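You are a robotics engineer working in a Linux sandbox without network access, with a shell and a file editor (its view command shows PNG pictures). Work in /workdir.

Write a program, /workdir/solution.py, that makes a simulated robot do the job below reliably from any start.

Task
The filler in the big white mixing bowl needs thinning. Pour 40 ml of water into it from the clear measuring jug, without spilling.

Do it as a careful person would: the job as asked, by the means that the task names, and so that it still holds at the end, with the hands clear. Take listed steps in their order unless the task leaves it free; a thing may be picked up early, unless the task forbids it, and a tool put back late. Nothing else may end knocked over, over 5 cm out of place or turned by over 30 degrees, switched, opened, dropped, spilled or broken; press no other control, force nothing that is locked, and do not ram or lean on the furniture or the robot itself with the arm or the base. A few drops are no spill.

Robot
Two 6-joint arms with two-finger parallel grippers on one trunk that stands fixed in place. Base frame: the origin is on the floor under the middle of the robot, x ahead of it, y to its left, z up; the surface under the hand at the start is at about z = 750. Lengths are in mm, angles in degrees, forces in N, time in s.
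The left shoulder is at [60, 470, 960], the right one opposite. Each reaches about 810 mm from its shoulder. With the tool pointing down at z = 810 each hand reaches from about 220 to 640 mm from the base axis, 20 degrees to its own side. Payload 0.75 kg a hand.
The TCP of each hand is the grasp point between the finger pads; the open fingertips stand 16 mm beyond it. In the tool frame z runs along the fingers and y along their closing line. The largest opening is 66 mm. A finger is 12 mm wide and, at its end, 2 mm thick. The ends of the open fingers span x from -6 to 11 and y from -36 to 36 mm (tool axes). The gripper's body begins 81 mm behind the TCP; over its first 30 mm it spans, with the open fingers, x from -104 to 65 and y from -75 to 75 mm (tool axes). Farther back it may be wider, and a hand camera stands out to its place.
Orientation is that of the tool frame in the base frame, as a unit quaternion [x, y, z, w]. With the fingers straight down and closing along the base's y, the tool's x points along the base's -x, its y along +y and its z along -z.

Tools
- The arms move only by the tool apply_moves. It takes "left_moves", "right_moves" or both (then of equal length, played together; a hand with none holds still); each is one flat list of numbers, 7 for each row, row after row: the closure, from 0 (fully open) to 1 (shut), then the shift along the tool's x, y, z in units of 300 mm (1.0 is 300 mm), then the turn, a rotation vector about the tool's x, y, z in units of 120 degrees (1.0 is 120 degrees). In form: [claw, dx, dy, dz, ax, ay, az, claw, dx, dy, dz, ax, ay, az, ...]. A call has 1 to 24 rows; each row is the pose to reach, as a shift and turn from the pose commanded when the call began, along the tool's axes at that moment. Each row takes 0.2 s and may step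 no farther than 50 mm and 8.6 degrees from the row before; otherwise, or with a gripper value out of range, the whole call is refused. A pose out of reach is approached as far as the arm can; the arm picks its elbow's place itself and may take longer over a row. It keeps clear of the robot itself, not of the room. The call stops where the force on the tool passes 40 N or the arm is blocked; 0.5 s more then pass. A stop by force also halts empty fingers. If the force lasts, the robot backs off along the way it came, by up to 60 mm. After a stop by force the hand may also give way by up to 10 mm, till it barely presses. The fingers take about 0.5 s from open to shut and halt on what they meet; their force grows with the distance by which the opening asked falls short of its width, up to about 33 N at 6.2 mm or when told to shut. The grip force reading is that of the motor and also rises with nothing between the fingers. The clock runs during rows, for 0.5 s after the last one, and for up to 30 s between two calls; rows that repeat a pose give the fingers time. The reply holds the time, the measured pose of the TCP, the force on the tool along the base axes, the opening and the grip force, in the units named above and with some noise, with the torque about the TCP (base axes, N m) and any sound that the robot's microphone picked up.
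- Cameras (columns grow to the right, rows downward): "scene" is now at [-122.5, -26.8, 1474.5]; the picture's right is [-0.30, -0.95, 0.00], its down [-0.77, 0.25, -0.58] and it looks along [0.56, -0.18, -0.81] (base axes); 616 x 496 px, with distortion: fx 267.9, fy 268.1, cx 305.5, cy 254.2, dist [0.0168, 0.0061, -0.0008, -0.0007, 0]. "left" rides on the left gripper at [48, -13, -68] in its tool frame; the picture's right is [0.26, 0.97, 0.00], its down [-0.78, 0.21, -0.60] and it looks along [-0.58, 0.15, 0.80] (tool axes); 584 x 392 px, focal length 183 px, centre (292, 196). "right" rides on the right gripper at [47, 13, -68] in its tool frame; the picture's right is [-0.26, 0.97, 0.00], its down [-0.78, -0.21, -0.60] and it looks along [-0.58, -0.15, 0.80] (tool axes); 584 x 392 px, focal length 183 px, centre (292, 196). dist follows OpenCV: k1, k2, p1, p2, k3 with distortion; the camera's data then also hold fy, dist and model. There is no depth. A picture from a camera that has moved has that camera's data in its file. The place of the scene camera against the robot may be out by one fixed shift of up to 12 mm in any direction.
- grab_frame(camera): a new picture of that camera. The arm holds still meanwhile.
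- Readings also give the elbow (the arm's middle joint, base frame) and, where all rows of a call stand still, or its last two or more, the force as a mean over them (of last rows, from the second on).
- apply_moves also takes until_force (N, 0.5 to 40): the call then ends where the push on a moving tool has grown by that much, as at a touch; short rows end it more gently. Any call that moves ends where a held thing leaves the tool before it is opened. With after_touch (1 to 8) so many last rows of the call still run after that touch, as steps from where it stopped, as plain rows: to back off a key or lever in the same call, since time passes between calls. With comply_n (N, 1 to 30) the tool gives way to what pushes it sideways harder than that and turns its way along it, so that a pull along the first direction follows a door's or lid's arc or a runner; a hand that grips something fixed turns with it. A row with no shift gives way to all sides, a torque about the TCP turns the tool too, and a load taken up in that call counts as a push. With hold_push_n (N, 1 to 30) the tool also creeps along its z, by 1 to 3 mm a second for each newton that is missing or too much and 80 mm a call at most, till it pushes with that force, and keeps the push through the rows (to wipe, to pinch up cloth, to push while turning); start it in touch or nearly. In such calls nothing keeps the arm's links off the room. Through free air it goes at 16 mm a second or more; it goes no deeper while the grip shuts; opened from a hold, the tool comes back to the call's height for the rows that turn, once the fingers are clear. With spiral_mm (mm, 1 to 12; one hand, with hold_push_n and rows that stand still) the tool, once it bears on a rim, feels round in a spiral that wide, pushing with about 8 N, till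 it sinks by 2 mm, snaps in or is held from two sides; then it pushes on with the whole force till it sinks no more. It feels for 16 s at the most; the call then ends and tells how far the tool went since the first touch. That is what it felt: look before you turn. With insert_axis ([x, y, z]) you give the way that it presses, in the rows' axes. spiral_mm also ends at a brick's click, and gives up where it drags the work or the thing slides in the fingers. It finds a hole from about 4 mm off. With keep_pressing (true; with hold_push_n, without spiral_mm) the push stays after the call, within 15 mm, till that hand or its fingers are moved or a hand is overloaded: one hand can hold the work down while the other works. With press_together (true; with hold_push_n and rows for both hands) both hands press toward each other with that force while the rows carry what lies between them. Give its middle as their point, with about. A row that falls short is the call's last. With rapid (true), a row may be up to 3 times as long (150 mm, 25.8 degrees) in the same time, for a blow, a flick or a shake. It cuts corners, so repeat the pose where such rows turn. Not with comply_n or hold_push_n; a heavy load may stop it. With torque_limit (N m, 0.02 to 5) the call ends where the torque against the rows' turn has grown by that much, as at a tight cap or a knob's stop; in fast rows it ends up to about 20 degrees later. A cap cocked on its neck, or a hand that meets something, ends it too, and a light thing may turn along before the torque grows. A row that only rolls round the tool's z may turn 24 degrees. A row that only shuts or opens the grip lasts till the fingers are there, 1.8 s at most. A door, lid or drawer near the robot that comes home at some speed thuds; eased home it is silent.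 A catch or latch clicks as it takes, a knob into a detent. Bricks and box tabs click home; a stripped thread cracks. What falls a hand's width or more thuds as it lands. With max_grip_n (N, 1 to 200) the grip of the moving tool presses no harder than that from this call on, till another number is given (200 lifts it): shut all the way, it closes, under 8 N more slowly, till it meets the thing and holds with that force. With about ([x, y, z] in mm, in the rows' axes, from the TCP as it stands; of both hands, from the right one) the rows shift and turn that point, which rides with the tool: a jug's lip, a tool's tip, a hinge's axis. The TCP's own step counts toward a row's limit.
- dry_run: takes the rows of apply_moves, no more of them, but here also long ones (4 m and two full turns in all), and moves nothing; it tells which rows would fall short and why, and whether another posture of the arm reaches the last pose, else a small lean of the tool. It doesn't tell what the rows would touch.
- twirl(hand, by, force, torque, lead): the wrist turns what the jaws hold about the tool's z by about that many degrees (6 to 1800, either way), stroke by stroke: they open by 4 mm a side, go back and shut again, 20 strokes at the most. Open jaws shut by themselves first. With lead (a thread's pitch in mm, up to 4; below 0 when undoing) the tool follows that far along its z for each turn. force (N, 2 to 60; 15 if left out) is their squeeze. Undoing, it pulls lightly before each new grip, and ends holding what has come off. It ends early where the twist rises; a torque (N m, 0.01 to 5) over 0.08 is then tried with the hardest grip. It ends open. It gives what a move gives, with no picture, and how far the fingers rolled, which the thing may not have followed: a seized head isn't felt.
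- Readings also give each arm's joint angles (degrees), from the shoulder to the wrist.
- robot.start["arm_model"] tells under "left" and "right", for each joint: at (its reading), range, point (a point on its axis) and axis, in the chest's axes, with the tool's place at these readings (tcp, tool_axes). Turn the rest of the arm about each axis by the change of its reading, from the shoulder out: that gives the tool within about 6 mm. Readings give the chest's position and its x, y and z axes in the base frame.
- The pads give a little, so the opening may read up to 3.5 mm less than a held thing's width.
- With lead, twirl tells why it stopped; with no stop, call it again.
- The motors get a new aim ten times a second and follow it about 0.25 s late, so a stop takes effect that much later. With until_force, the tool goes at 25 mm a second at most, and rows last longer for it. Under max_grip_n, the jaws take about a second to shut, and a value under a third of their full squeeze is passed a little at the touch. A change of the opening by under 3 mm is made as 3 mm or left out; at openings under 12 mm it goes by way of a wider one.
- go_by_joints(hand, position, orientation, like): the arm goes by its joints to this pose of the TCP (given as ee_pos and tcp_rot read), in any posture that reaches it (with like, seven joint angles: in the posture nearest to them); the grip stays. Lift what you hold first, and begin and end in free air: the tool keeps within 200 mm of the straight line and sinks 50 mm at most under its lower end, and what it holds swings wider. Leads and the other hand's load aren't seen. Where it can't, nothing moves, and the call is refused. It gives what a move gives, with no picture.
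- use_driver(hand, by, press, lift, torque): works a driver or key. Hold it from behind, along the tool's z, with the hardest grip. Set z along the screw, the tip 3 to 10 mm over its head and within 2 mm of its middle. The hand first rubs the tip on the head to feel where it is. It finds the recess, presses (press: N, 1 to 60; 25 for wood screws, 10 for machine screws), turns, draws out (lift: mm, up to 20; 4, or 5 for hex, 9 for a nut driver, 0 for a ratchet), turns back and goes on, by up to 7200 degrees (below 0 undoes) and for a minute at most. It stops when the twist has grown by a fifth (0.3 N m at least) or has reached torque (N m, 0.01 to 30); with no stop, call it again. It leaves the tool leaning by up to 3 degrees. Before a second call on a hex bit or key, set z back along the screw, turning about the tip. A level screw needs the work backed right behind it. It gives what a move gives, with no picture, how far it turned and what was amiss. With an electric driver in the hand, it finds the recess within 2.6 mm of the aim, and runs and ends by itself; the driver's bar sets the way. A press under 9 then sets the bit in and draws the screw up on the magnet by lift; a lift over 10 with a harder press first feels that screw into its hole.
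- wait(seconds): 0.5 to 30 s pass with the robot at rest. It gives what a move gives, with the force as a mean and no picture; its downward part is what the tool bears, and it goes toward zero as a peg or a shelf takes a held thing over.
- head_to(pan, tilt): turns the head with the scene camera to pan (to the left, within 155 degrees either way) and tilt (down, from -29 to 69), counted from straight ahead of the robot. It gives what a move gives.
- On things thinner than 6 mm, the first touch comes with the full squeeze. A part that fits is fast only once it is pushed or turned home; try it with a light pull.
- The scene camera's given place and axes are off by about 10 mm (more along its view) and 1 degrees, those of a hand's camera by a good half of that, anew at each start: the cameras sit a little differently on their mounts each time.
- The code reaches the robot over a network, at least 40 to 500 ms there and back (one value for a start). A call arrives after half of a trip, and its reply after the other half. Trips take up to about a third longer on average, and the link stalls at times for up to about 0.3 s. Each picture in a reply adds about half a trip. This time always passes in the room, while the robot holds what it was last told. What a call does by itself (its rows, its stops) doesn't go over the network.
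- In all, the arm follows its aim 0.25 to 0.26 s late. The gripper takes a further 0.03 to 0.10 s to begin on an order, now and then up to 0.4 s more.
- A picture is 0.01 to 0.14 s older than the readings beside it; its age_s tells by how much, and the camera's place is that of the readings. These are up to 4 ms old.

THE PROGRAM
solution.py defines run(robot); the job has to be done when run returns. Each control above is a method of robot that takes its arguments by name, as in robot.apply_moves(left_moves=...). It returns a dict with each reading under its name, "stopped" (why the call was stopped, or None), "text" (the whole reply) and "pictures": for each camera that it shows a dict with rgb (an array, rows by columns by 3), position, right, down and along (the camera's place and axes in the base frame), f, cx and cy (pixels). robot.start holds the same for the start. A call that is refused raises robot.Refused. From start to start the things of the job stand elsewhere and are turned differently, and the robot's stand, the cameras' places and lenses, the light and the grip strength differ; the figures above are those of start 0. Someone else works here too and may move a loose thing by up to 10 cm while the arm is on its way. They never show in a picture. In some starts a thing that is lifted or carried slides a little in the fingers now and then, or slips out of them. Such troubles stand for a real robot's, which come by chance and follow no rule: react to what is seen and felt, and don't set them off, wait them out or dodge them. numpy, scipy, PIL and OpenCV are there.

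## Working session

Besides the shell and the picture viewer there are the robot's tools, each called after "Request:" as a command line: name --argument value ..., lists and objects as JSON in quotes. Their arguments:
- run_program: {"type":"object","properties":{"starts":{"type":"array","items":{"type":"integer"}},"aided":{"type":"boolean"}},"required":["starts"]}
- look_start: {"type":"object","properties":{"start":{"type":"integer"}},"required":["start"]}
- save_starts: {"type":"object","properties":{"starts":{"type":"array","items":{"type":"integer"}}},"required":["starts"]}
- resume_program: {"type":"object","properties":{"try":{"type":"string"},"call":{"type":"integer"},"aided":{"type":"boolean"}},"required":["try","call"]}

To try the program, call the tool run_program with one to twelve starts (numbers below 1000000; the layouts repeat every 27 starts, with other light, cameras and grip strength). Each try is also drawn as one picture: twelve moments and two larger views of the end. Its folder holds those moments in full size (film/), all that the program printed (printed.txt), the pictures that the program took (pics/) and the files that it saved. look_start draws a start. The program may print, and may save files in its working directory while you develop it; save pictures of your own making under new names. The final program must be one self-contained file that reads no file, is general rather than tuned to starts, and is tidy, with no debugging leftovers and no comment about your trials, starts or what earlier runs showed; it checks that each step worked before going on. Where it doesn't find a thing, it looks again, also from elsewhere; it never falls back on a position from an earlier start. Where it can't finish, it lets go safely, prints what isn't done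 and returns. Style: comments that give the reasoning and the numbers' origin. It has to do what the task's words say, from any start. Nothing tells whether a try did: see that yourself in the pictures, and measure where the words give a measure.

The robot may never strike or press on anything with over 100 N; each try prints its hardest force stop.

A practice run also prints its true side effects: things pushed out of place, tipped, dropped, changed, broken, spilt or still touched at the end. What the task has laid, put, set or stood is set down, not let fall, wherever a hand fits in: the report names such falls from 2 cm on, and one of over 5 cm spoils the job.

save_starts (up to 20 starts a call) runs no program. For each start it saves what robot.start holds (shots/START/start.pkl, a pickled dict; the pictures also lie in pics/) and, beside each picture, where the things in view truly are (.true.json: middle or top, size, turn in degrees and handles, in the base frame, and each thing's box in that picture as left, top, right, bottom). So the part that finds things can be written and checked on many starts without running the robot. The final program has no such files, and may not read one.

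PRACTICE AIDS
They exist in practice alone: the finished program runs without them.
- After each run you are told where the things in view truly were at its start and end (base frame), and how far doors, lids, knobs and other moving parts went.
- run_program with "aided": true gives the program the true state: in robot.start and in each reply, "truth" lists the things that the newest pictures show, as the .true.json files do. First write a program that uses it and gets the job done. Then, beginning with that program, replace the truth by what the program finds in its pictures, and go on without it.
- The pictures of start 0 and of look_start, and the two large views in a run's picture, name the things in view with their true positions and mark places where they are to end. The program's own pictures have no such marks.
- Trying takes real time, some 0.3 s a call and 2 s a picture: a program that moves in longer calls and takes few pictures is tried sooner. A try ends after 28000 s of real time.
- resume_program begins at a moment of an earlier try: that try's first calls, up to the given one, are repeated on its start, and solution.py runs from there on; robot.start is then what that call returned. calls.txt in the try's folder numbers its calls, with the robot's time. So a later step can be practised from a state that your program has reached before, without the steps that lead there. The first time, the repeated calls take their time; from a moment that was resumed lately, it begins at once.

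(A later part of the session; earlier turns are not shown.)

View /workdir/dev/m.png

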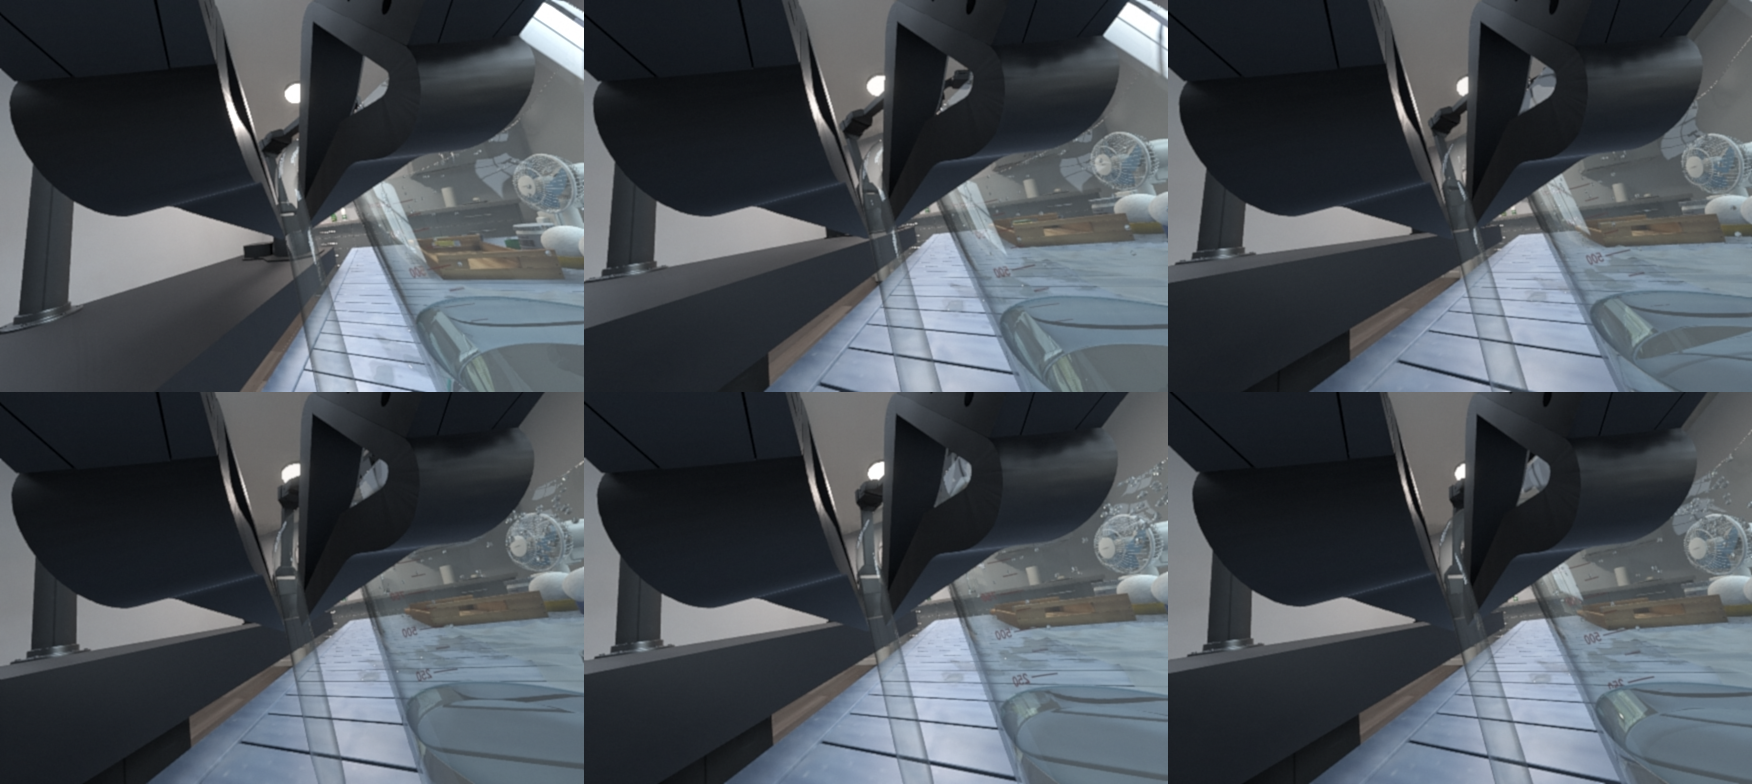

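```bash
cd /workdir; ls; ls dev; wc -l dev/*.py; cat dev/vis.py
```

```text
dev
pics
runs
shots
solution.py
start0
an.py
base.py
bundle.pkl
crop.py
debug.py
dv.py
e1.py
e2.py
e3.py
e4.py
e5.py
e6.py
e7.py
e8.py
f1.py
f2.py
g1.py
g2.py
geo.py
grid0.png
grid1.png
grid2.png
h1.py
h2.py
h3.py
h4.py
h5.py
h6.py
held.pkl
i1.py
i2.py
i3.py
job.py
job_018.py
job_old.py
m.png
m1.png
m2.png
m3.png
mkres.py
mock.py
mont.py
mont2.py
mt.py
over.pkl
paths.py
pre.pkl
r1.py
res.py
res119.py
shape.pkl
summ.py
t1.py
t2.py
t3.py
t4.py
t5.py
t6.py
t7.py
tip.py
vis.py
x1.py
x2.py
x3.py
x4.py
x5.py
x6.py
y1.py
z.png
z1.png
zoom.py
    28 dev/an.py
   101 dev/base.py
    11 dev/crop.py
    32 dev/debug.py
    35 dev/dv.py
    25 dev/e1.py
    40 dev/e2.py
    27 dev/e3.py
    22 dev/e4.py
    30 dev/e5.py
    17 dev/e6.py
    34 dev/e7.py
    16 dev/e8.py
    16 dev/f1.py
    15 dev/f2.py
    17 dev/g1.py
    53 dev/g2.py
    54 dev/geo.py
     7 dev/h1.py
    24 dev/h2.py
     9 dev/h3.py
    13 dev/h4.py
    14 dev/h5.py
    42 dev/h6.py
    13 dev/i1.py
     7 dev/i2.py
    12 dev/i3.py
   324 dev/job.py
   316 dev/job_018.py
   270 dev/job_old.py
    16 dev/mkres.py
    23 dev/mock.py
    10 dev/mont.py
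    11 dev/mont2.py
     7 dev/mt.py
    38 dev/paths.py
    15 dev/r1.py
    12 dev/res.py
    12 dev/res119.py
    17 dev/summ.py
    18 dev/t1.py
    27 dev/t2.py
     8 dev/t3.py
     7 dev/t4.py
    16 dev/t5.py
     8 dev/t6.py
     8 dev/t7.py
    61 dev/tip.py
   384 dev/vis.py
    28 dev/x1.py
    43 dev/x2.py
    47 dev/x3.py
    33 dev/x4.py
    11 dev/x5.py
    45 dev/x6.py
     7 dev/y1.py
    15 dev/zoom.py
  2551 total
import cv2
import numpy as np
from scipy.spatial.transform import Rotation

UP = np.array([0.0, 0.0, 1.0])
TABLE = 750.0


def unit(v):
    v = np.asarray(v, float)
    return v / np.linalg.norm(v, axis=-1, keepdims=True)


def level_dir(degrees):
    a = np.radians(degrees)
    return np.stack([np.cos(a), np.sin(a), 0 * a], -1)


def heading(v):
    return np.degrees(np.arctan2(v[1], v[0]))


def turn(vector):
    """Rotation matrix (or matrices) of a rotation vector in degrees."""
    return Rotation.from_rotvec(vector, degrees=True).as_matrix()


def turn_vector(matrix):
    return Rotation.from_matrix(matrix).as_rotvec(degrees=True)


def smooth(image, sigma):
    return cv2.GaussianBlur(image, (0, 0), sigma) if sigma else image


def sample(image, uv):
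    return cv2.remap(image, uv.astype(np.float32), None, cv2.INTER_LINEAR, borderValue=0)


# name: (channel, slope per pixel that counts half, does the sign matter)
CUES = {"finger": ("plain", 0.03, True), "dark": ("table", 0.012, True), "line": ("light", 0.015, False),
        "blue": ("blue", 0.005, True), "bright": ("light", 0.015, True), "tint": ("blue", 0.005, False), "red": ("red", 0.05, True)}


class Picture:
    def __init__(self, data, gap=5):
        left, _, right = np.linalg.svd([data["right"], data["down"], data["along"]])
        self.axes = left @ right
        self.eye = np.array(data["position"], float)
        self.focal = np.array([data["f"], data.get("fy", data["f"])])
        self.centre = np.array([data["cx"], data["cy"]]) - 0.5
        self.dist = data.get("dist", [0, 0])[:2]
        self.rgb = data["rgb"]
        red, green, blue = cv2.split(np.log(smooth(data["rgb"].astype(np.float32), 0.7) + 10))
        light = (red + green + blue) / 3
        disc = cv2.getStructuringElement(cv2.MORPH_ELLIPSE, (gap, gap))
        table = cv2.morphologyEx(light, cv2.MORPH_CLOSE, disc)
        redness = red - green
        self.lit = cv2.erode((table > np.percentile(table, 92) - 0.75).astype(np.float32), np.ones((gap, gap)))
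        self.channels = {"plain": np.exp(light - np.percentile(light, 92)), "light": light, "table": table, "blue": smooth(green - blue, 0.7),
                         "red": smooth(redness, 0.4) - cv2.morphologyEx(smooth(redness, 1.0), cv2.MORPH_OPEN, np.ones((7, 7)))}
        self.maps = {}

    def project(self, points):
        local = (points - self.eye) @ self.axes.T
        xy = local[..., :2] / np.maximum(local[..., 2:], 5)
        if any(self.dist):
            r2 = np.minimum((xy ** 2).sum(-1, keepdims=True), 3)
            xy = xy * (1 + self.dist[0] * r2 + self.dist[1] * r2 ** 2)
        return xy * self.focal + self.centre

    def slope(self, cue):
        if cue not in self.maps:
            channel = self.channels[CUES[cue][0]]
            if cue == "red":
                self.maps[cue] = channel - smooth(channel, 3)
            else:
                slope = np.dstack([cv2.Scharr(channel, -1, 1, 0), cv2.Scharr(channel, -1, 0, 1)]) / 32
                self.maps[cue] = slope * self.lit[..., None] if cue == "dark" else slope
        return self.maps[cue]

    def harmonics(self, cue, blur):
        if (cue, blur) not in self.maps:
            _, half, signed = CUES[cue]
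            if blur:
                maps = [(k, smooth(m, blur) * max(1, blur)) for k, m in self.harmonics(cue, 0)]
            elif cue == "red":
                red = self.channels["red"].clip(0) ** 2
                red = red / (cv2.dilate(red, np.ones((3, 3))) + half ** 2)
                maps = [(0, np.dstack([red - smooth(red, 8), 0 * red]))]
            else:
                slope = self.slope(cue)
                size = np.hypot(slope[..., 0], slope[..., 1])
                angle = np.arctan2(slope[..., 1], slope[..., 0])
                strength = size ** 2 / (cv2.dilate(size, np.ones((3, 3))) ** 2 + half ** 2)
                maps = [(k, np.dstack([np.cos(k * angle), np.sin(k * angle)]) * (w * strength)[..., None])
                        for k, w in zip((1, 3, 5) if signed else (2, 4, 6), (0.45, 0.35, 0.2))]
            self.maps[cue, blur] = maps
        return self.maps[cue, blur]


class Outline:
    """Short strokes: where they are, how they run, and what should be seen there."""

    def __init__(self):
        self.points, self.runs = np.zeros((0, 3)), np.zeros((0, 3))
        self.cues, self.parts, self.weights = np.zeros(0, "U8"), np.zeros(0, "U8"), np.zeros(0)

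    def add(self, part, line, cue, weight=1.0):
        line = np.asarray(line, float)
        n = len(line) - 1
        self.points = np.vstack([self.points, (line[1:] + line[:-1]) / 2])
        self.runs = np.vstack([self.runs, np.diff(line, axis=0)])
        self.cues = np.append(self.cues, [cue] * n)
        self.parts = np.append(self.parts, [part] * n)
        self.weights = np.append(self.weights, np.full(n, weight))


def normals(picture, model, state, outline):
    """Picture places of the strokes, and their unit normals toward the brighter (bluer) side."""
    uv = picture.project(model.place(state[None], outline, outline.points))[0]
    ahead = picture.project(model.place(state[None], outline, outline.points + 0.1 * outline.runs))[0]
    run = unit(ahead - uv + 1e-9)
    return uv, np.column_stack([-run[:, 1], run[:, 0]])


def support(picture, model, states, outline, blur, normal):
    """How well each stroke is borne out (-1 to 1), for each state."""
    uv = picture.project(model.place(states, outline, outline.points))
    angle = np.arctan2(normal[..., 1], normal[..., 0])
    result = np.zeros(uv.shape[:2])
    for cue in set(outline.cues):
        own = outline.cues == cue
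        for k, image in picture.harmonics(cue, blur):
            value = sample(image, uv[:, own])
            result[:, own] += value[..., 0] * np.cos(k * angle[..., own]) + value[..., 1] * np.sin(k * angle[..., own])
    return result


def score(picture, model, state, blur=0.7):
    outline = model.outline(picture, state)
    found = support(picture, model, state[None], outline, blur, normals(picture, model, state, outline)[1])[0]
    return float(found @ outline.weights), {str(part): round(float(found[outline.parts == part].mean()),2) for part in sorted(set(outline.parts))}


def search(picture, model, state, spread, rng, blurs=(4, 4, 4, 3, 3, 2, 2, 2, 1.3, 1.3, 1.3, 0.7, 0.7, 0.7), count=500):
    """Cross-entropy search: draw states, keep the best, draw again around those, on ever sharper maps."""
    weight = np.linalg.inv(model.prior)
    for blur in blurs:
        outline = model.outline(picture, state)
        states = rng.multivariate_normal(state, spread, count, method="cholesky")
        away = states - model.expected
        scores = support(picture, model, states, outline, blur, normals(picture, model, state, outline)[1]) @ outline.weights
        scores -= 0.5 * ((away @ weight) * away).sum(1)
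        best = states[np.argsort(-scores)[:count // 12]]
        spread = 0.3 * spread + 0.7 * (best - state).T @ (best - state) / len(best)
        state = best.mean(0)
    return state


def edge_offsets(picture, outline, uv, normal, reach):
    """Distance along each stroke's normal to the nearest fitting edge, and how clear that edge is (0 to 1)."""
    steps = np.arange(-3 * reach, 3 * reach + 0.1, 0.2)
    run = np.column_stack([normal[:, 1], -normal[:, 0]])
    offset, clear = np.zeros(len(uv)), np.zeros(len(uv))
    for cue in set(outline.cues):
        own = outline.cues == cue
        _, half, signed = CUES[cue]
        places = uv[own, None] + steps[:, None] * normal[own, None]
        value = np.mean([sample(picture.slope(cue), places + s * run[own, None]) for s in (-1.5, 0, 1.5)], 0)
        if cue != "red":
            across = (value * normal[own, None]).sum(-1)
            value = (across if signed else np.abs(across)) * across ** 2 / ((value ** 2).sum(-1) + 1e-12)
        strength = value.clip(0) / (np.abs(value) + half)
        peak = (value[:, 1:-1] > value[:, :-2]) & (value[:, 1:-1] >= value[:, 2:])
        merit = peak * strength[:, 1:-1] * np.exp(-0.5 * (steps[1:-1] / reach) ** 2)
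        row, best = np.arange(own.sum()), merit.argmax(1) + 1
        before, at, after = (value[row, best + k] for k in (-1, 0, 1))
        offset[own] = steps[best] + 0.1 * (after - before) / np.maximum(2 * at - before - after, 1e-9)
        clear[own] = (merit.max(1) > 0) * strength[row, best] ** 2
    return offset * (clear > 0), clear


def refine(picture, model, state, reaches=(2, 1.5, 1.2, 1, 1, 1)):
    """Robust least squares on the strokes' distances to the edges; gives the state and its covariance."""
    weight = np.linalg.inv(model.prior)
    nudge = 0.01 * np.sqrt(np.diag(model.prior))
    for reach in reaches:
        outline = model.outline(picture, state)
        uv, normal = normals(picture, model, state, outline)
        offset, clear = edge_offsets(picture, outline, uv, normal, reach)
        moved = picture.project(model.place(state + np.diag(nudge), outline, outline.points))
        jacobian = ((moved - uv) * normal).sum(-1).T / nudge
        change = np.zeros(len(state))
        for _ in range(4):
            miss = offset - jacobian @ change
            trust = outline.weights * clear / (1 + (miss / (0.5 * reach)) ** 2) ** 2 / 0.6 ** 2
            information = jacobian.T @ (trust[:, None] * jacobian) + weight
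            change = np.linalg.solve(information, jacobian.T @ (trust * offset) - weight @ (state - model.expected))
        state = state + change
    return state, np.linalg.inv(information)


# Outline of one open fingertip as the hand camera sees it, in the tool frame; the other is its mirror image.
FINGERTIP = np.array([(13.3, 44.6, -8), (9, 33, 15.6), (-1.5, 33, 15.6), (-8.5, 34.6, -8)])


class Fingers:
    """State: how far the camera truly sits from its stated place (3, camera axes) and how it is turned (3)."""

    def __init__(self, picture, tcp, tool, opening=66.0):
        self.picture, self.tcp, self.tool, self.opening = picture, tcp, tool, opening
        self.expected = np.zeros(6)
        self.prior = np.diag([4, 4, 9, 0.5, 0.5, 0.5]) ** 2

    def outline(self, picture, state):
        outline = Outline()
        for corners in (FINGERTIP.copy(), FINGERTIP[::-1] * [1, -1, 1]):
            corners[:, 1] -= np.sign(corners[:, 1]) * (66 - self.opening) / 2
            for start, end, pieces in zip(corners, corners[1:], (12, 4, 12)):
                outline.add("finger", np.linspace(start, end, pieces + 1) @ self.tool.T + self.tcp, "finger")
        return outline

    def place(self, states, outline, points):
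        eye, axes = self.picture.eye, self.picture.axes
        local = (points - eye) @ axes.T - states[:, None, :3]
        return local @ turn(states[:, 3:]) @ axes + eye


SH = dict(r0=49.35, r1=59.2, wall=2.15, floor=4.0, rb=47.3, rc=48.6, zc=0.4, sp=10.5, spw=24.5, a0=66.3, a1=83.9, b1=75.8,
          z1=20.5, z2=36.4, z3=51.9, z4=66.7, z5=80.8, z6=94.5, z7=107.7, z8=120.6, ha=5.6, hb=11.5, hp=2.55,
          hx0=-60., hz0=130.4, hx1=-72., hz1=130.8, hx2=-81.5, hz2=130., hx3=-91.5, hz3=123.5, hx4=-95., hz4=113., hx5=-94.3, hz5=100., hx6=-91.4, hz6=32., tail=25.3)
HEIGHT = 145.0
PIVOT = np.array([0, 0, 60.0])


def radius(z):
    return SH["r0"] + (SH["r1"] - SH["r0"]) * z / HEIGHT


def on_wall(angle, z, inset=0.0):
    angle, z = np.broadcast_arrays(angle, z)
    return level_dir(angle) * (radius(z) - inset)[:, None] + z[:, None] * UP


def spout(angle):
    w = np.clip(1 - np.abs((angle + 180) % 360 - 180) / SH["spw"], 0, 1)
    return SH["sp"] * w * w * (3 - 2 * w)


def resample(corners, pieces):
    corners = np.asarray(corners, float)
    return np.vstack([np.linspace(a, b, n, endpoint=False) for a, b, n in zip(corners, corners[1:], pieces)] + [corners[-1:]])


class Jug:
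    """State: place of PIVOT (3), turn from the expected axes (3), water level on the axis, its slope in degrees (2)."""

    def __init__(self, picture, base, axes, level, spread, looks, camera_turn=0.0):
        self.axes, self.looks = axes, looks
        self.expected = np.r_[base + axes @ PIVOT, 0, 0, 0, level, 0, 0]
        lever = np.zeros((9, 3))
        lever[:3] = np.cross(np.eye(3), self.expected[:3] - picture.eye).T * np.radians(1)
        lever[3:6] = np.eye(3)
        self.prior = np.diag(spread) ** 2 + camera_turn ** 2 * lever @ lever.T

    def pose(self, state):
        axes = turn(state[3:6]) @ self.axes
        return state[:3] - axes @ PIVOT, axes

    def place(self, states, outline, points):
        afloat = np.char.startswith(outline.parts, "water")
        local = np.repeat((points - PIVOT)[None], len(states), 0)
        local[:, afloat, 2] += states[:, 6:7] + np.tan(np.radians(states[:, 7:9])) @ points[afloat, :2].T
        return local @ (turn(states[:, 3:6]) @ self.axes).transpose(0, 2, 1) + states[:, None, :3]

    def outline(self, picture, state):
        base, axes = self.pose(state)
        eye = (picture.eye - base) @ axes
        facing = heading(eye)
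        half = np.degrees(np.arccos(np.clip(radius(eye[2]) / np.hypot(*eye[:2]), -0.9, 0.95)))
        near = facing + np.linspace(-half, half, 25)
        far = facing + np.linspace(half, 360 - half, 31)
        whole = np.r_[near, far[1:]]
        z = np.linspace(4, 140, 21)
        surface = state[6] + radius(state[6]) * level_dir(whole)[:, :2] @ np.tan(np.radians(state[7:9]))
        water = on_wall(whole, surface, SH["wall"]) * [1, 1, 0]
        rim = on_wall(whole, HEIGHT, -spout(whole))
        lines = {"side": [on_wall(facing + half, z), on_wall(facing - half, z[::-1])],
                 "water1": [water[:25]], "water2": [water[24:]],
                 "floor": [level_dir(near) * SH["rb"] + SH["floor"] * UP],
                 "base": [level_dir(near) * SH["rc"] + SH["zc"] * UP],
                 "rim1": [rim[:25][::-1]], "rim2": [rim[24:]]}
        beak = np.linspace(-24, 24, 9)
        lines["spout"] = [on_wall(beak, HEIGHT, -spout(beak))]
        path = resample([(SH[f"hx{i}"], 0, SH[f"hz{i}"]) for i in range(7)], (2, 2, 2, 2, 2, 10))
        run = unit(np.gradient(path, axis=0))
        out = np.cross(run, [0, 1, 0])
        side = unit(np.cross(run, eye - path))
        u, v, p = SH["ha"] * (side * out).sum(1), SH["hb"] * side[:, 1], SH["hp"]
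        q = p / (p - 1)
        size = (np.abs(u) ** q + np.abs(v) ** q) ** (1 / q)
        bulge = (SH["ha"] * np.sign(u) * np.abs(u / size) ** (q - 1))[:, None] * out
        bulge[:, 1] += SH["hb"] * np.sign(v) * np.abs(v / size) ** (q - 1)
        tip = path[-1] + run[-1] * (SH["hz6"] - SH["tail"])
        lines["handle"] = [path + bulge, (path - bulge)[::-1],
                           [path[-1] + bulge[-1], tip + 0.6 * bulge[-1], tip - 0.6 * bulge[-1], path[-1] - bulge[-1]]]
        marks = [SH[f"z{i}"] for i in range(1, 9)]
        lines["ticks"] = [on_wall(np.linspace(SH["a0"], SH["a1" if i % 2 else "b1"], 7 if i % 2 else 4), z) for i, z in enumerate(marks)]
        lines["figures"] = [on_wall(np.linspace(88, 104, 5), z) for z in marks[1::2]]
        outline = Outline()
        for part, cue, weight in self.looks:
            for line in lines[part]:
                outline.add(part, line, cue, weight)
        return outline


ABOVE = [("side", "dark", 1), ("water1", "dark", 0.7), ("water2", "dark", 1), ("base", "dark", 1), ("rim1", "dark", 0.5), ("rim2", "dark", 0.5)]
FACING = [("handle", "dark", 1), ("spout", "line", 1), ("ticks", "red", 0.5), ("figures", "red", 1)]


def calibrated(data, mount):
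    picture = Picture(data)
    picture.eye = picture.eye + mount[:3] @ picture.axes
    picture.axes = turn(mount[3:]).T @ picture.axes
    return picture


BESIDE = [("side", "dark", 1), ("water1", "line", 0.5), ("water2", "line", 0.5), ("water1", "blue", 0.5), ("floor", "line", 0.5),
          ("handle", "dark", 1.5), ("handle", "line", 1), ("ticks", "red", 0.5), ("figures", "red", 0.5)]
HELD = [("side", "dark", 0.5), ("water1", "blue", 1), ("water2", "blue", 0.7), ("water2", "line", 0.3), ("floor", "line", 0.5), ("floor", "tint", 0.5),
        ("ticks", "red", 1)]


class Bowl:
    """State: the middle of the rim (3)."""

    def __init__(self, middle, spread):
        self.expected = np.array(middle, float)
        self.prior = np.diag(spread) ** 2

    def outline(self, picture, state):
        ring = level_dir(np.linspace(0, 360, 49))
        outline = Outline()
        for cue in ("bright", "blue"):
            outline.add("outer", BW[0] * ring[::-1] - BW[2] * UP, cue)
            outline.add("inner", BW[1] * ring, cue)
        return outline

    def place(self, states, outline, points):
        return points + states[:, None]


BW = [122.5, 107., 1.]


def scan(picture, standing, middle, reach, tile=60, blur=1.3):
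    """Places on the table around middle, best first, where the model standing(place) fits the picture."""
    def square(half, step):
        ticks = np.arange(-half, half + 1, step)
        return np.stack(np.meshgrid(ticks, ticks), -1).reshape(-1, 2)

    found, grid = [], square(tile / 2, 4)
    for place in middle[:2] + square(reach, tile):
        model = standing(place)
        outline = model.outline(picture, model.expected)
        states = np.tile(model.expected, (len(grid), 1))
        states[:, :2] += grid
        scores = support(picture, model, states, outline, blur, normals(picture, model, model.expected, outline)[1]) @ outline.weights
        found.append((scores.max(), tuple(states[scores.argmax(), :2])))
    return [(merit, np.array(place)) for merit, place in sorted(found, reverse=True)]


class Fit:
    """The best of a few searches for a model in a picture."""

    def __init__(self, picture, model, rng, widest=8, tries=2):
        blurs = [b for b in (8, 8, 6, 6, 4, 4, 4, 3, 3, 2, 2, 2, 1.3, 1.3, 1.3, 0.7, 0.7) if b <= widest]
        self.model, self.merit = model, -np.inf
        for _ in range(tries):
            state, spread = refine(picture, model, search(picture, model, model.expected, model.prior, rng, blurs))
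            merit, parts = score(picture, model, state)
            if merit > self.merit:
                self.state, self.spread, self.merit, self.parts = state, spread, merit, parts
```

```bash
cd /workdir; cat dev/job.py; cat dev/x6.py; cat dev/debug.py
```

```text
WRIST = 199.8
SHOULDER = {"left": np.array([60.0, 470.0, 960.0]), "right": np.array([60.0, -470.0, 960.0])}
CAMERA = {"left": np.array([47.5, -12.7, -67.3]), "right": np.array([47.5, 12.6, -68.2])}
PARK = {"left": np.array([330.0, 380.0, 1090.0]), "right": np.array([330.0, -420.0, 1090.0])}
DOWN = np.diag([-1.0, 1.0, -1.0])
BAR = np.array([-94.0, 0.0, 103.0])
LIP = np.array([69.5, 0.0, 145.0])
RIM = 831.0


class Trouble(Exception):
    """A step did not work."""


class Blocked(Trouble):
    """A move was stopped."""


class Lost(Trouble):
    """The jug left the fingers."""


def frame(z, x):
    z = unit(z)
    x = unit(x - z * (x @ z))
    return np.column_stack([x, np.cross(z, x), z])


def wrist(tcp, tool):
    return tcp - WRIST * tool[:, 2]


def jug_axes(spout, tilt=0.0):
    return turn(spout * UP) @ turn([0, tilt, 0])


def lean(axes):
    return np.degrees(np.arccos(np.clip(axes[2, 2], -1, 1)))


class Arm:
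    def __init__(self, robot, side):
        self.robot, self.side, self.shoulder, self.claw = robot, side, SHOULDER[side], 0.0
        self.note(robot.start)
        self.let_be()

    def note(self, reply):
        self.tcp = np.array(reply[self.side + "_ee_pos"], float)
        self.tool = Rotation.from_quat(reply[self.side + "_tcp_rot"]).as_matrix()
        self.opening = reply[self.side + "_gripper_width"]
        self.time = reply["time"]

    def let_be(self):
        self.aim_tcp, self.aim_tool = self.tcp, self.tool
        self.droop, self.twist = np.zeros(3), np.eye(3)

    def rest(self, seconds):
        self.note(self.robot.wait(seconds=seconds))

    def play(self, poses, **options):
        for first in range(0, len(poses), 24):
            rows = []
            for tcp, tool in poses[first:first + 24]:
                rows += [self.claw, *(tcp - self.aim_tcp) @ self.aim_tool / 300, *turn_vector(self.aim_tool.T @ tool) / 120]
            reply = self.robot.apply_moves(**{self.side + "_moves": [float(v) for v in rows]}, **options)
            self.note(reply)
            self.aim_tcp, self.aim_tool = tcp, tool
            if reply["stopped"]:
                self.let_be()
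                if "left the tool" in reply["stopped"]:
                    raise Lost("the jug slipped out of the fingers")
                raise Blocked(f"the {self.side} arm was stopped: {reply['stopped']}")

    def glide(self, centre, tool, step, swing, hold=1, **options):
        start, change = wrist(self.aim_tcp, self.aim_tool), turn_vector(tool @ self.aim_tool.T)
        count = int(max(np.linalg.norm(centre - start) / step, np.linalg.norm(change) / swing)) + 1
        poses = []
        for part in np.linspace(0, 1, count + 1)[1:]:
            axes = turn(part * change) @ self.aim_tool
            poses.append((start + part * (centre - start) + WRIST * axes[:, 2], axes))
        self.play(poses + poses[-1:] * hold, **options)

    def go(self, tcp, tool, step=15, swing=3, rounds=2, within=4):
        centre = wrist(tcp, tool)
        try:
            self.glide(centre + self.droop, self.twist @ tool, step, swing)
        except Blocked:
            self.glide(centre, tool, step / 3, swing / 3)
        for _ in range(rounds):
            if np.linalg.norm(tcp - self.tcp) < within and np.linalg.norm(turn_vector(tool @ self.tool.T)) < within / 4:
                break
            self.droop = self.droop + 0.8 * (centre - wrist(self.tcp, self.tool))
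            self.twist = turn(0.8 * turn_vector(tool @ self.tool.T)) @ self.twist
            self.go(tcp, tool, 5, 1, rounds=0)

    def set_jaws(self, opening):
        self.claw = 1 - opening / 66
        self.play([(self.aim_tcp, self.aim_tool)] * 3)

    def drawn_in(self, tcp, tool, reach=535):
        """The pose, shifted level toward the shoulder as far as is needed to keep the wrist within reach."""
        out = wrist(tcp, tool) - self.shoulder
        excess = np.hypot(*out[:2]) - np.sqrt(reach ** 2 - out[2] ** 2)
        return tcp - max(excess, 0) * level_dir(heading(out)), tool

    def look_from(self, target, bearing, elevation, distance, skew=0, **pace):
        away = turn(bearing * UP) @ turn([0, -elevation, 0])[:, 0]
        tool = turn(-skew * UP) @ frame(-away, -UP) @ turn([0, 17, 0])
        self.go(*self.drawn_in(target + distance * away - tool @ CAMERA[self.side], tool, 555), **pace)

    def park(self):
        self.go(PARK[self.side], DOWN, step=30, swing=6, rounds=0)


GAUGE = [("side", "dark", 1), ("water1", "blue", 1), ("water1", "line", 0.5), ("water2", "blue", 0.5), ("water2", "line", 0.5), ("floor", "line", 0.5), ("floor", "tint", 0.5),
         ("base", "dark", 0.5), ("handle", "dark", 1), ("handle", "line", 0.5), ("ticks", "red", 0.7), ("figures", "red", 0.7)]
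VIEWS = ((-4, 38, 270), (-20, 38, 217), (-20, 31, 207), (-4, 29, 205), (10, 31, 207), (10, 38, 217), (-4, 35, 212))
PITCH = 28
TICKS = 76


def volume(level):
    low, high = 47.84 + 10.03 * 3.67 / 145, 47.84 + 10.03 * level / 145
    return np.pi * (high ** 3 - low ** 3) / (3 * 10.03 / 145) / 1000


def capacity(tilt):
    z = np.linspace(3.67, 145, 200)
    r = 47.84 + 10.03 * z / 145
    c = np.clip(((z - 145) / np.tan(np.radians(tilt))[:, None] + 67) / r, -1, 1)
    return (r * r * (np.arccos(c) - c * np.sqrt(1 - c * c))).mean(1) * (145 - 3.67) / 1000


TILTS = np.arange(85, 5, -0.25)
CAPACITY = capacity(TILTS)


def brim_tilt(water):
    return np.interp(water, CAPACITY, TILTS)


class Job:
    def __init__(self, robot):
        self.robot, self.rng = robot, np.random.default_rng(0)
        self.left, self.right = Arm(robot, "left"), Arm(robot, "right")
        self.mount, self.level = None, 32.0

    def picture(self, camera):
        data = self.robot.grab_frame(camera=camera)["pictures"][camera]
        if camera != "right":
            return Picture(data, gap=3 if camera == "scene" else 5)
        if self.mount is None:
            picture, arm = Picture(data), self.right
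            self.mount = Fit(picture, Fingers(picture, arm.tcp, arm.tool, arm.opening), self.rng).state
        return calibrated(data, self.mount)

    def spot_bowl(self, picture, middle, reach):
        place = scan(picture, lambda place: Bowl([*place, RIM], [5, 5, 1]), middle, reach)[0][1]
        start = np.r_[place, RIM]
        model = Bowl(start, np.full(3, 4.0))
        model.prior += np.outer(start - picture.eye, start - picture.eye) * 0.04 ** 2
        return Fit(picture, model, self.rng, widest=2)

    def survey(self):
        self.left.park()
        self.right.park()
        self.robot.head_to(pan=-4, tilt=50)
        picture = self.room = self.picture("scene")
        self.bowl = self.spot_bowl(picture, np.array([600.0, -80.0]), 300).state
        found = scan(picture, lambda place: Jug(picture, np.r_[place, TABLE], np.eye(3), 35, np.ones(9), ABOVE), np.array([400.0, -50.0]), 300)
        return found[0][1]

    def hover(self, place, bearing):
        self.right.look_from(np.r_[place[:2], TABLE + 70], bearing, 55, 290, step=30, swing=6, rounds=0)

    def overview(self, place, bearing):
        self.hover(place, bearing)
        picture = self.picture("right")
        place = scan(picture, lambda place: Jug(picture, np.r_[place, TABLE], np.eye(3), self.level, np.ones(9), ABOVE), place, 120, blur=3)[0][1]
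        body = Fit(picture, Jug(picture, np.r_[place, TABLE], np.eye(3), self.level, [8, 8, 5, .3, .3, .1, 8, .05, .05], ABOVE, 2.0), self.rng, widest=6)
        base, axes = body.model.pose(body.state)
        spread = [2, 2, 2, .3, .3, 3, 2, .05, .05]
        turned = [Jug(picture, base, axes @ jug_axes(a), body.state[6], spread, FACING) for a in range(0, 360, 3)]
        merits = [score(picture, model, model.expected, 1.3)[0] for model in turned]
        axes = turned[np.argmax(merits)].axes
        seen = Fit(picture, Jug(picture, base, axes, body.state[6], spread, ABOVE + FACING, 0.5), self.rng, widest=3)
        base, axes = seen.model.pose(seen.state)
        self.place, self.spout = np.r_[base[:2], TABLE], heading(axes[:, 0])
        return seen

    def plan_grip(self, side):
        c, s = np.cos(np.radians(PITCH)), np.sin(np.radians(PITCH))
        self.side, self.hand_axes = side, frame(np.array([0, side * c, -s]), -UP)
        self.hand_place = BAR + 14 * self.hand_axes[:, 2]

    def open_side(self):
        axes = jug_axes(self.spout)
        return 1 if axes[:, 1] @ (self.place + axes @ BAR - self.right.shoulder) > 0 else -1

    def plan_stand(self):
        def reach(place, spout, side):
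            self.plan_grip(side)
            return np.linalg.norm(wrist(*self.hand(place, jug_axes(spout))) - self.right.shoulder)

        def darkest(place):
            ring = self.room.project(place + 75 * level_dir(np.arange(0, 360, 10)))
            return np.percentile(sample(self.room.channels["table"], ring[None]), 8)

        steps = [np.array([x, y, 0]) for x in range(-200, 201, 20) for y in range(-200, 201, 20)]
        sides, bare = {self.open_side(), 1}, np.percentile(self.room.channels["table"], 92) - 0.5
        for place in self.place + sorted(steps, key=np.linalg.norm):
            if place[0] > 320 and np.linalg.norm((place - self.bowl)[:2]) > 250 and darkest(place) > bare:
                for spout in (35, 20, 5):
                    if all(reach(place, spout, side) < 480 for side in sides):
                        return place, spout
        raise Trouble("there is no free place within reach to stand the jug")

    def hand(self, base, axes, back=0.0):
        tool = axes @ self.hand_axes
        return base + axes @ self.hand_place - back * tool[:, 2], tool

    def jug(self):
        axes = self.right.tool @ self.hand_axes.T
        return self.right.tcp - axes @ self.hand_place, axes

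    def gauge(self):
        base, axes, level = self.place, jug_axes(self.spout), self.level
        spread, wobble, levels = [14, 14, 12, .3, .3, 4, 4, .05, .05], 3.0, []
        self.left.claw = 0.9
        for aside, elevation, distance in VIEWS:
            self.left.look_from(base + 33 * UP, self.spout + TICKS + aside, elevation, distance, 32, step=25, swing=5, rounds=0)
            picture = self.picture("left")
            seen = Fit(picture, Jug(picture, base, axes, level, spread, GAUGE, wobble), self.rng, tries=2 if levels else 4)
            base, axes = seen.model.pose(seen.state)
            levels.append(seen.state[6])
            spread, wobble, level = [4, 4, 4, .5, .5, 1.5, 2, .05, .05], 1.0, np.median(levels)
        self.left.look_from(base + 33 * UP, self.spout + TICKS - 10, 45, 370, 32, step=30, swing=6, rounds=0)
        self.level = level
        return volume(level)

    def take(self):
        arm = self.right
        base, axes = self.place, jug_axes(self.spout)
        self.plan_grip(self.open_side())
        arm.claw = 1 - 30 / 66
        tcp, tool = self.hand(base + 110 * UP, axes, 90)
        arm.go(*arm.drawn_in(tcp, tool @ turn([0, 35, 0]), 550), step=25, swing=6, rounds=0)
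        spread, wobble = [10, 10, 10, .3, .3, 3, 3, .05, .05], 2.5
        for back in (125, 55, 55, 55):
            arm.go(*self.hand(base, axes, back), step=14, swing=4, rounds=3, within=3 if back == 55 else 10)
            picture = self.picture("right")
            seen = Fit(picture, Jug(picture, base, axes, self.level, spread, BESIDE, wobble), self.rng)
            base, axes = seen.model.pose(seen.state)
            spread, wobble = [3, 3, 3, .5, .5, 1, 1, .05, .05], 0.5
            if back == 55 and np.linalg.norm(self.hand(base, axes, back)[0] - arm.tcp) < 4:
                break
        arm.go(*self.hand(base, axes, 25), step=8, rounds=1, within=4)
        arm.go(*self.hand(base, axes), step=8, rounds=2, within=3)
        arm.set_jaws(0)
        if not 2.5 < arm.opening < 14:
            raise Trouble("the fingers did not shut on the handle")
        self.home = base, axes
        self.hand_axes, self.hand_place = axes.T @ arm.tool, (arm.tcp - base) @ axes
        self.carry(base + 30 * UP, axes, step=6, rounds=1, within=10)

    def carry(self, base, axes, **pace):
        self.right.go(*self.right.drawn_in(*self.hand(base, axes), 560), **pace)

    def swing_over(self, *there):
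        """Where the hand must pass from one side of the forearm to the other, it does so high and far out."""
        arm = self.right
        outward = [(wrist(*pose) - arm.shoulder) * [1, 1, 0] for pose in ((arm.tcp, arm.tool), there)]
        if np.cross(outward[0], arm.tool[:, 2])[2] * np.cross(outward[1], there[1][:, 2])[2] < 0:
            bearing = heading(outward[0] + outward[1])
            tool = jug_axes(bearing - 90 * self.side) @ self.hand_axes
            arm.go(arm.shoulder + 470 * level_dir(bearing) + 175 * UP + WRIST * tool[:, 2], tool, step=20, swing=4, rounds=0)
        arm.go(*there, step=20, swing=4, rounds=0)

    def aloft(self, base, axes):
        return self.right.drawn_in(*self.hand(base + 150 * UP, axes))

    def put_down(self, place, spout):
        arm = self.right
        base, axes = self.home
        grip_height = self.hand(base, axes)[0][2]
        axes = turn((spout - heading(axes[:, 0])) * UP) @ axes
        hanging = axes @ turn([0, -4, 0])
        base = np.r_[place[:2], base[2]] + (axes - hanging) @ BAR
        self.swing_over(*self.aloft(base, hanging))
        self.carry(base + 75 * UP, hanging, rounds=1, within=8)
        self.carry(base + 45 * UP, hanging, step=10, rounds=0)
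        for _ in range(3):
            try:
                arm.glide(wrist(arm.aim_tcp, arm.aim_tool) - (arm.tcp[2] - grip_height + 30) * UP, arm.aim_tool, 5, 3, 0, until_force=7)
            except Blocked:
                pass
            self.touched(arm.tcp[2] - grip_height)
            if arm.tcp[2] < grip_height + 10:
                break
        arm.set_jaws(30)
        arm.go(arm.tcp - 60 * arm.tool[:, 2], arm.tool, step=10, rounds=0)
        arm.go(arm.tcp - 30 * arm.tool[:, 2] + 70 * UP, arm.tool, step=25, rounds=0)

    def touched(self, height):
        pass

    def pour_pose(self, tilt, rise=0.0):
        """The wrist stays where it brings the lip over the bowl at 65 degrees."""
        arm = self.right
        spout = heading(self.bowl - arm.shoulder) - 70
        axes = jug_axes(spout, 65)
        lip = np.r_[self.bowl[:2], RIM + 115 + rise] - 12 * level_dir(spout)
        tool = jug_axes(spout, tilt) @ self.hand_axes
        centre = wrist(*self.hand(lip - axes @ LIP, axes))
        return arm.drawn_in(centre + WRIST * tool[:, 2], tool, np.clip(np.linalg.norm(centre - arm.shoulder) - 40, 535, 555))

    def tilt(self):
        return lean(self.jug()[1])

    def tip_by(self, degrees, swing, hold=0):
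        arm = self.right
        arm.glide(wrist(arm.aim_tcp, arm.aim_tool), turn(degrees * self.jug()[1][:, 1]) @ arm.aim_tool, 5, swing, hold)

def true_tilt():
    j = [t for t in LOG["pics"][-1][2]["truth"] or [] if "jug" in t["name"]]
    return j[0].get("tilt", 0) if j else np.nan
def touched(self, height):
    self.picture("right"); note("touch", height)
Job.touched = touched
def dip(job, over):
    arm = job.right; brim = brim_tilt(volume(job.level))
    arm.go(*job.aloft(*job.home), step=20, rounds=0)
    job.swing_over(*job.pour_pose(15, 80))
    arm.go(*job.pour_pose(brim - 22, 95), rounds=1, within=12)
    offs = []; first = len(LOG["pics"])
    def snap():
        job.picture("right"); offs.append(true_tilt() - job.tilt())
    for k in range(5):
        arm.go(*job.pour_pose(brim - 20 + 2 * k, 80 - 20 * k), step=10, swing=1, rounds=0); snap()
    seen = job.spot_bowl(job.picture("scene"), job.bowl, 120); note("bowl", seen.state - job.bowl, seen.merit)
    for goal in (-9.5, -7, -4.5, -2):
        step = brim + goal - np.nanmean(offs[-4:]) - job.tilt()
        if step > 1:
            job.tip_by(step, 0.8, 1); snap()
    offset = np.nanmean(offs[-5:])
    trace = [(arm.time, job.tilt())]
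    job.tip_by(brim + over - offset - job.tilt(), 0.8); trace.append((arm.time, job.tilt()))
    job.tip_by(-11.9, 1.5); trace.append((arm.time, job.tilt()))
    middle = len(LOG["pics"]); snap(); now = job.tilt()
    for k in range(1, 4):
        arm.go(*job.pour_pose(now - 2 * k, 22 * k), step=11, swing=1, rounds=0); snap()
    note("dip", over, brim, offset, trace, first, middle, len(LOG["pics"]), offs, arm.opening)
    arm.go(*job.pour_pose(12, 80), swing=4, rounds=0)
def experiment(robot):
    job = Job(robot); arm = job.right
    seen = job.overview(job.survey(), 200); job.level = seen.state[6]
    place, spout = job.plan_stand(); note("stand", place, spout)
    plans = [(5.5, 3, 2), (4.5, 3.5, 2.5), (4, -3, 3), (6.2, 2.5, 1.5), (5, 2, 3.5), (3, 5, -3)]
    plan = plans[int(abs(robot.start["left_ee_pos"][0]) * 10 + abs(robot.start["right_ee_pos"][1]) * 10) % 6]
    def take():
        job.take(); note("grip", job.side, arm.opening, job.hand_place, job.hand_axes, job.home)
    take(); arm.go(*job.aloft(*job.home), step=20, rounds=0); job.put_down(place, spout)
    job.overview(place, spout - 110); note("level", job.gauge(), job.level)
    for over in plan:
        take(); dip(job, over); job.put_down(place, spout)
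        job.overview(place, spout - 110); note("level", job.gauge(), job.level)
run = logged(experiment)


import pickle, sys, traceback
np.set_printoptions(precision=1, suppress=True, linewidth=200)
LOG = {"pics": [], "calls": [], "fits": [], "notes": []}
class Spy:
    def __init__(s, robot): s.robot = robot; s.start = robot.start; s.Refused = robot.Refused; s.last = robot.start
    def __getattr__(s, name):
        def call(**kw):
            r = getattr(s.robot, name)(**kw)
            if name == "grab_frame":
                c = kw["camera"]; d = dict(r["pictures"][c]); d["rgb"] = cv2.imencode(".png", d["rgb"])[1]
                LOG["pics"].append((c, d, dict(s.last, truth=r.get("truth"), call=len(LOG["calls"]))))
            else:
                s.last = {k: v for k, v in r.items() if k not in ("pictures", "truth")}
            LOG["calls"].append((name, sys._getframe(1).f_code.co_name, {k: v for k, v in r.items() if k not in ("pictures", "truth")}))
            return r
        return call
_init = Fit.__init__
def _fit(s, picture, model, *a, **k):
    _init(s, picture, model, *a, **k)
    d = dict(kind=type(model).__name__, where=sys._getframe(1).f_code.co_name, pic=len(LOG["pics"]) - 1, eye=picture.eye.copy(), cam=picture.axes.copy(), state=s.state, spread=s.spread, merit=s.merit, parts=s.parts,
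             model={k: v for k, v in vars(model).items() if k != "picture"})
    LOG["fits"].append(d)
Fit.__init__ = _fit
def note(*a): LOG["notes"].append((len(LOG["calls"]), len(LOG["pics"]), a))
def logged(f):
    def run(robot):
        try: f(Spy(robot))
        except Exception: print([(f.name, f.lineno) for f in traceback.extract_tb(sys.exc_info()[2])][1:], repr(sys.exc_info()[1])[:150])
        finally: pickle.dump(LOG, open("log.pkl", "wb"))
    return run
```

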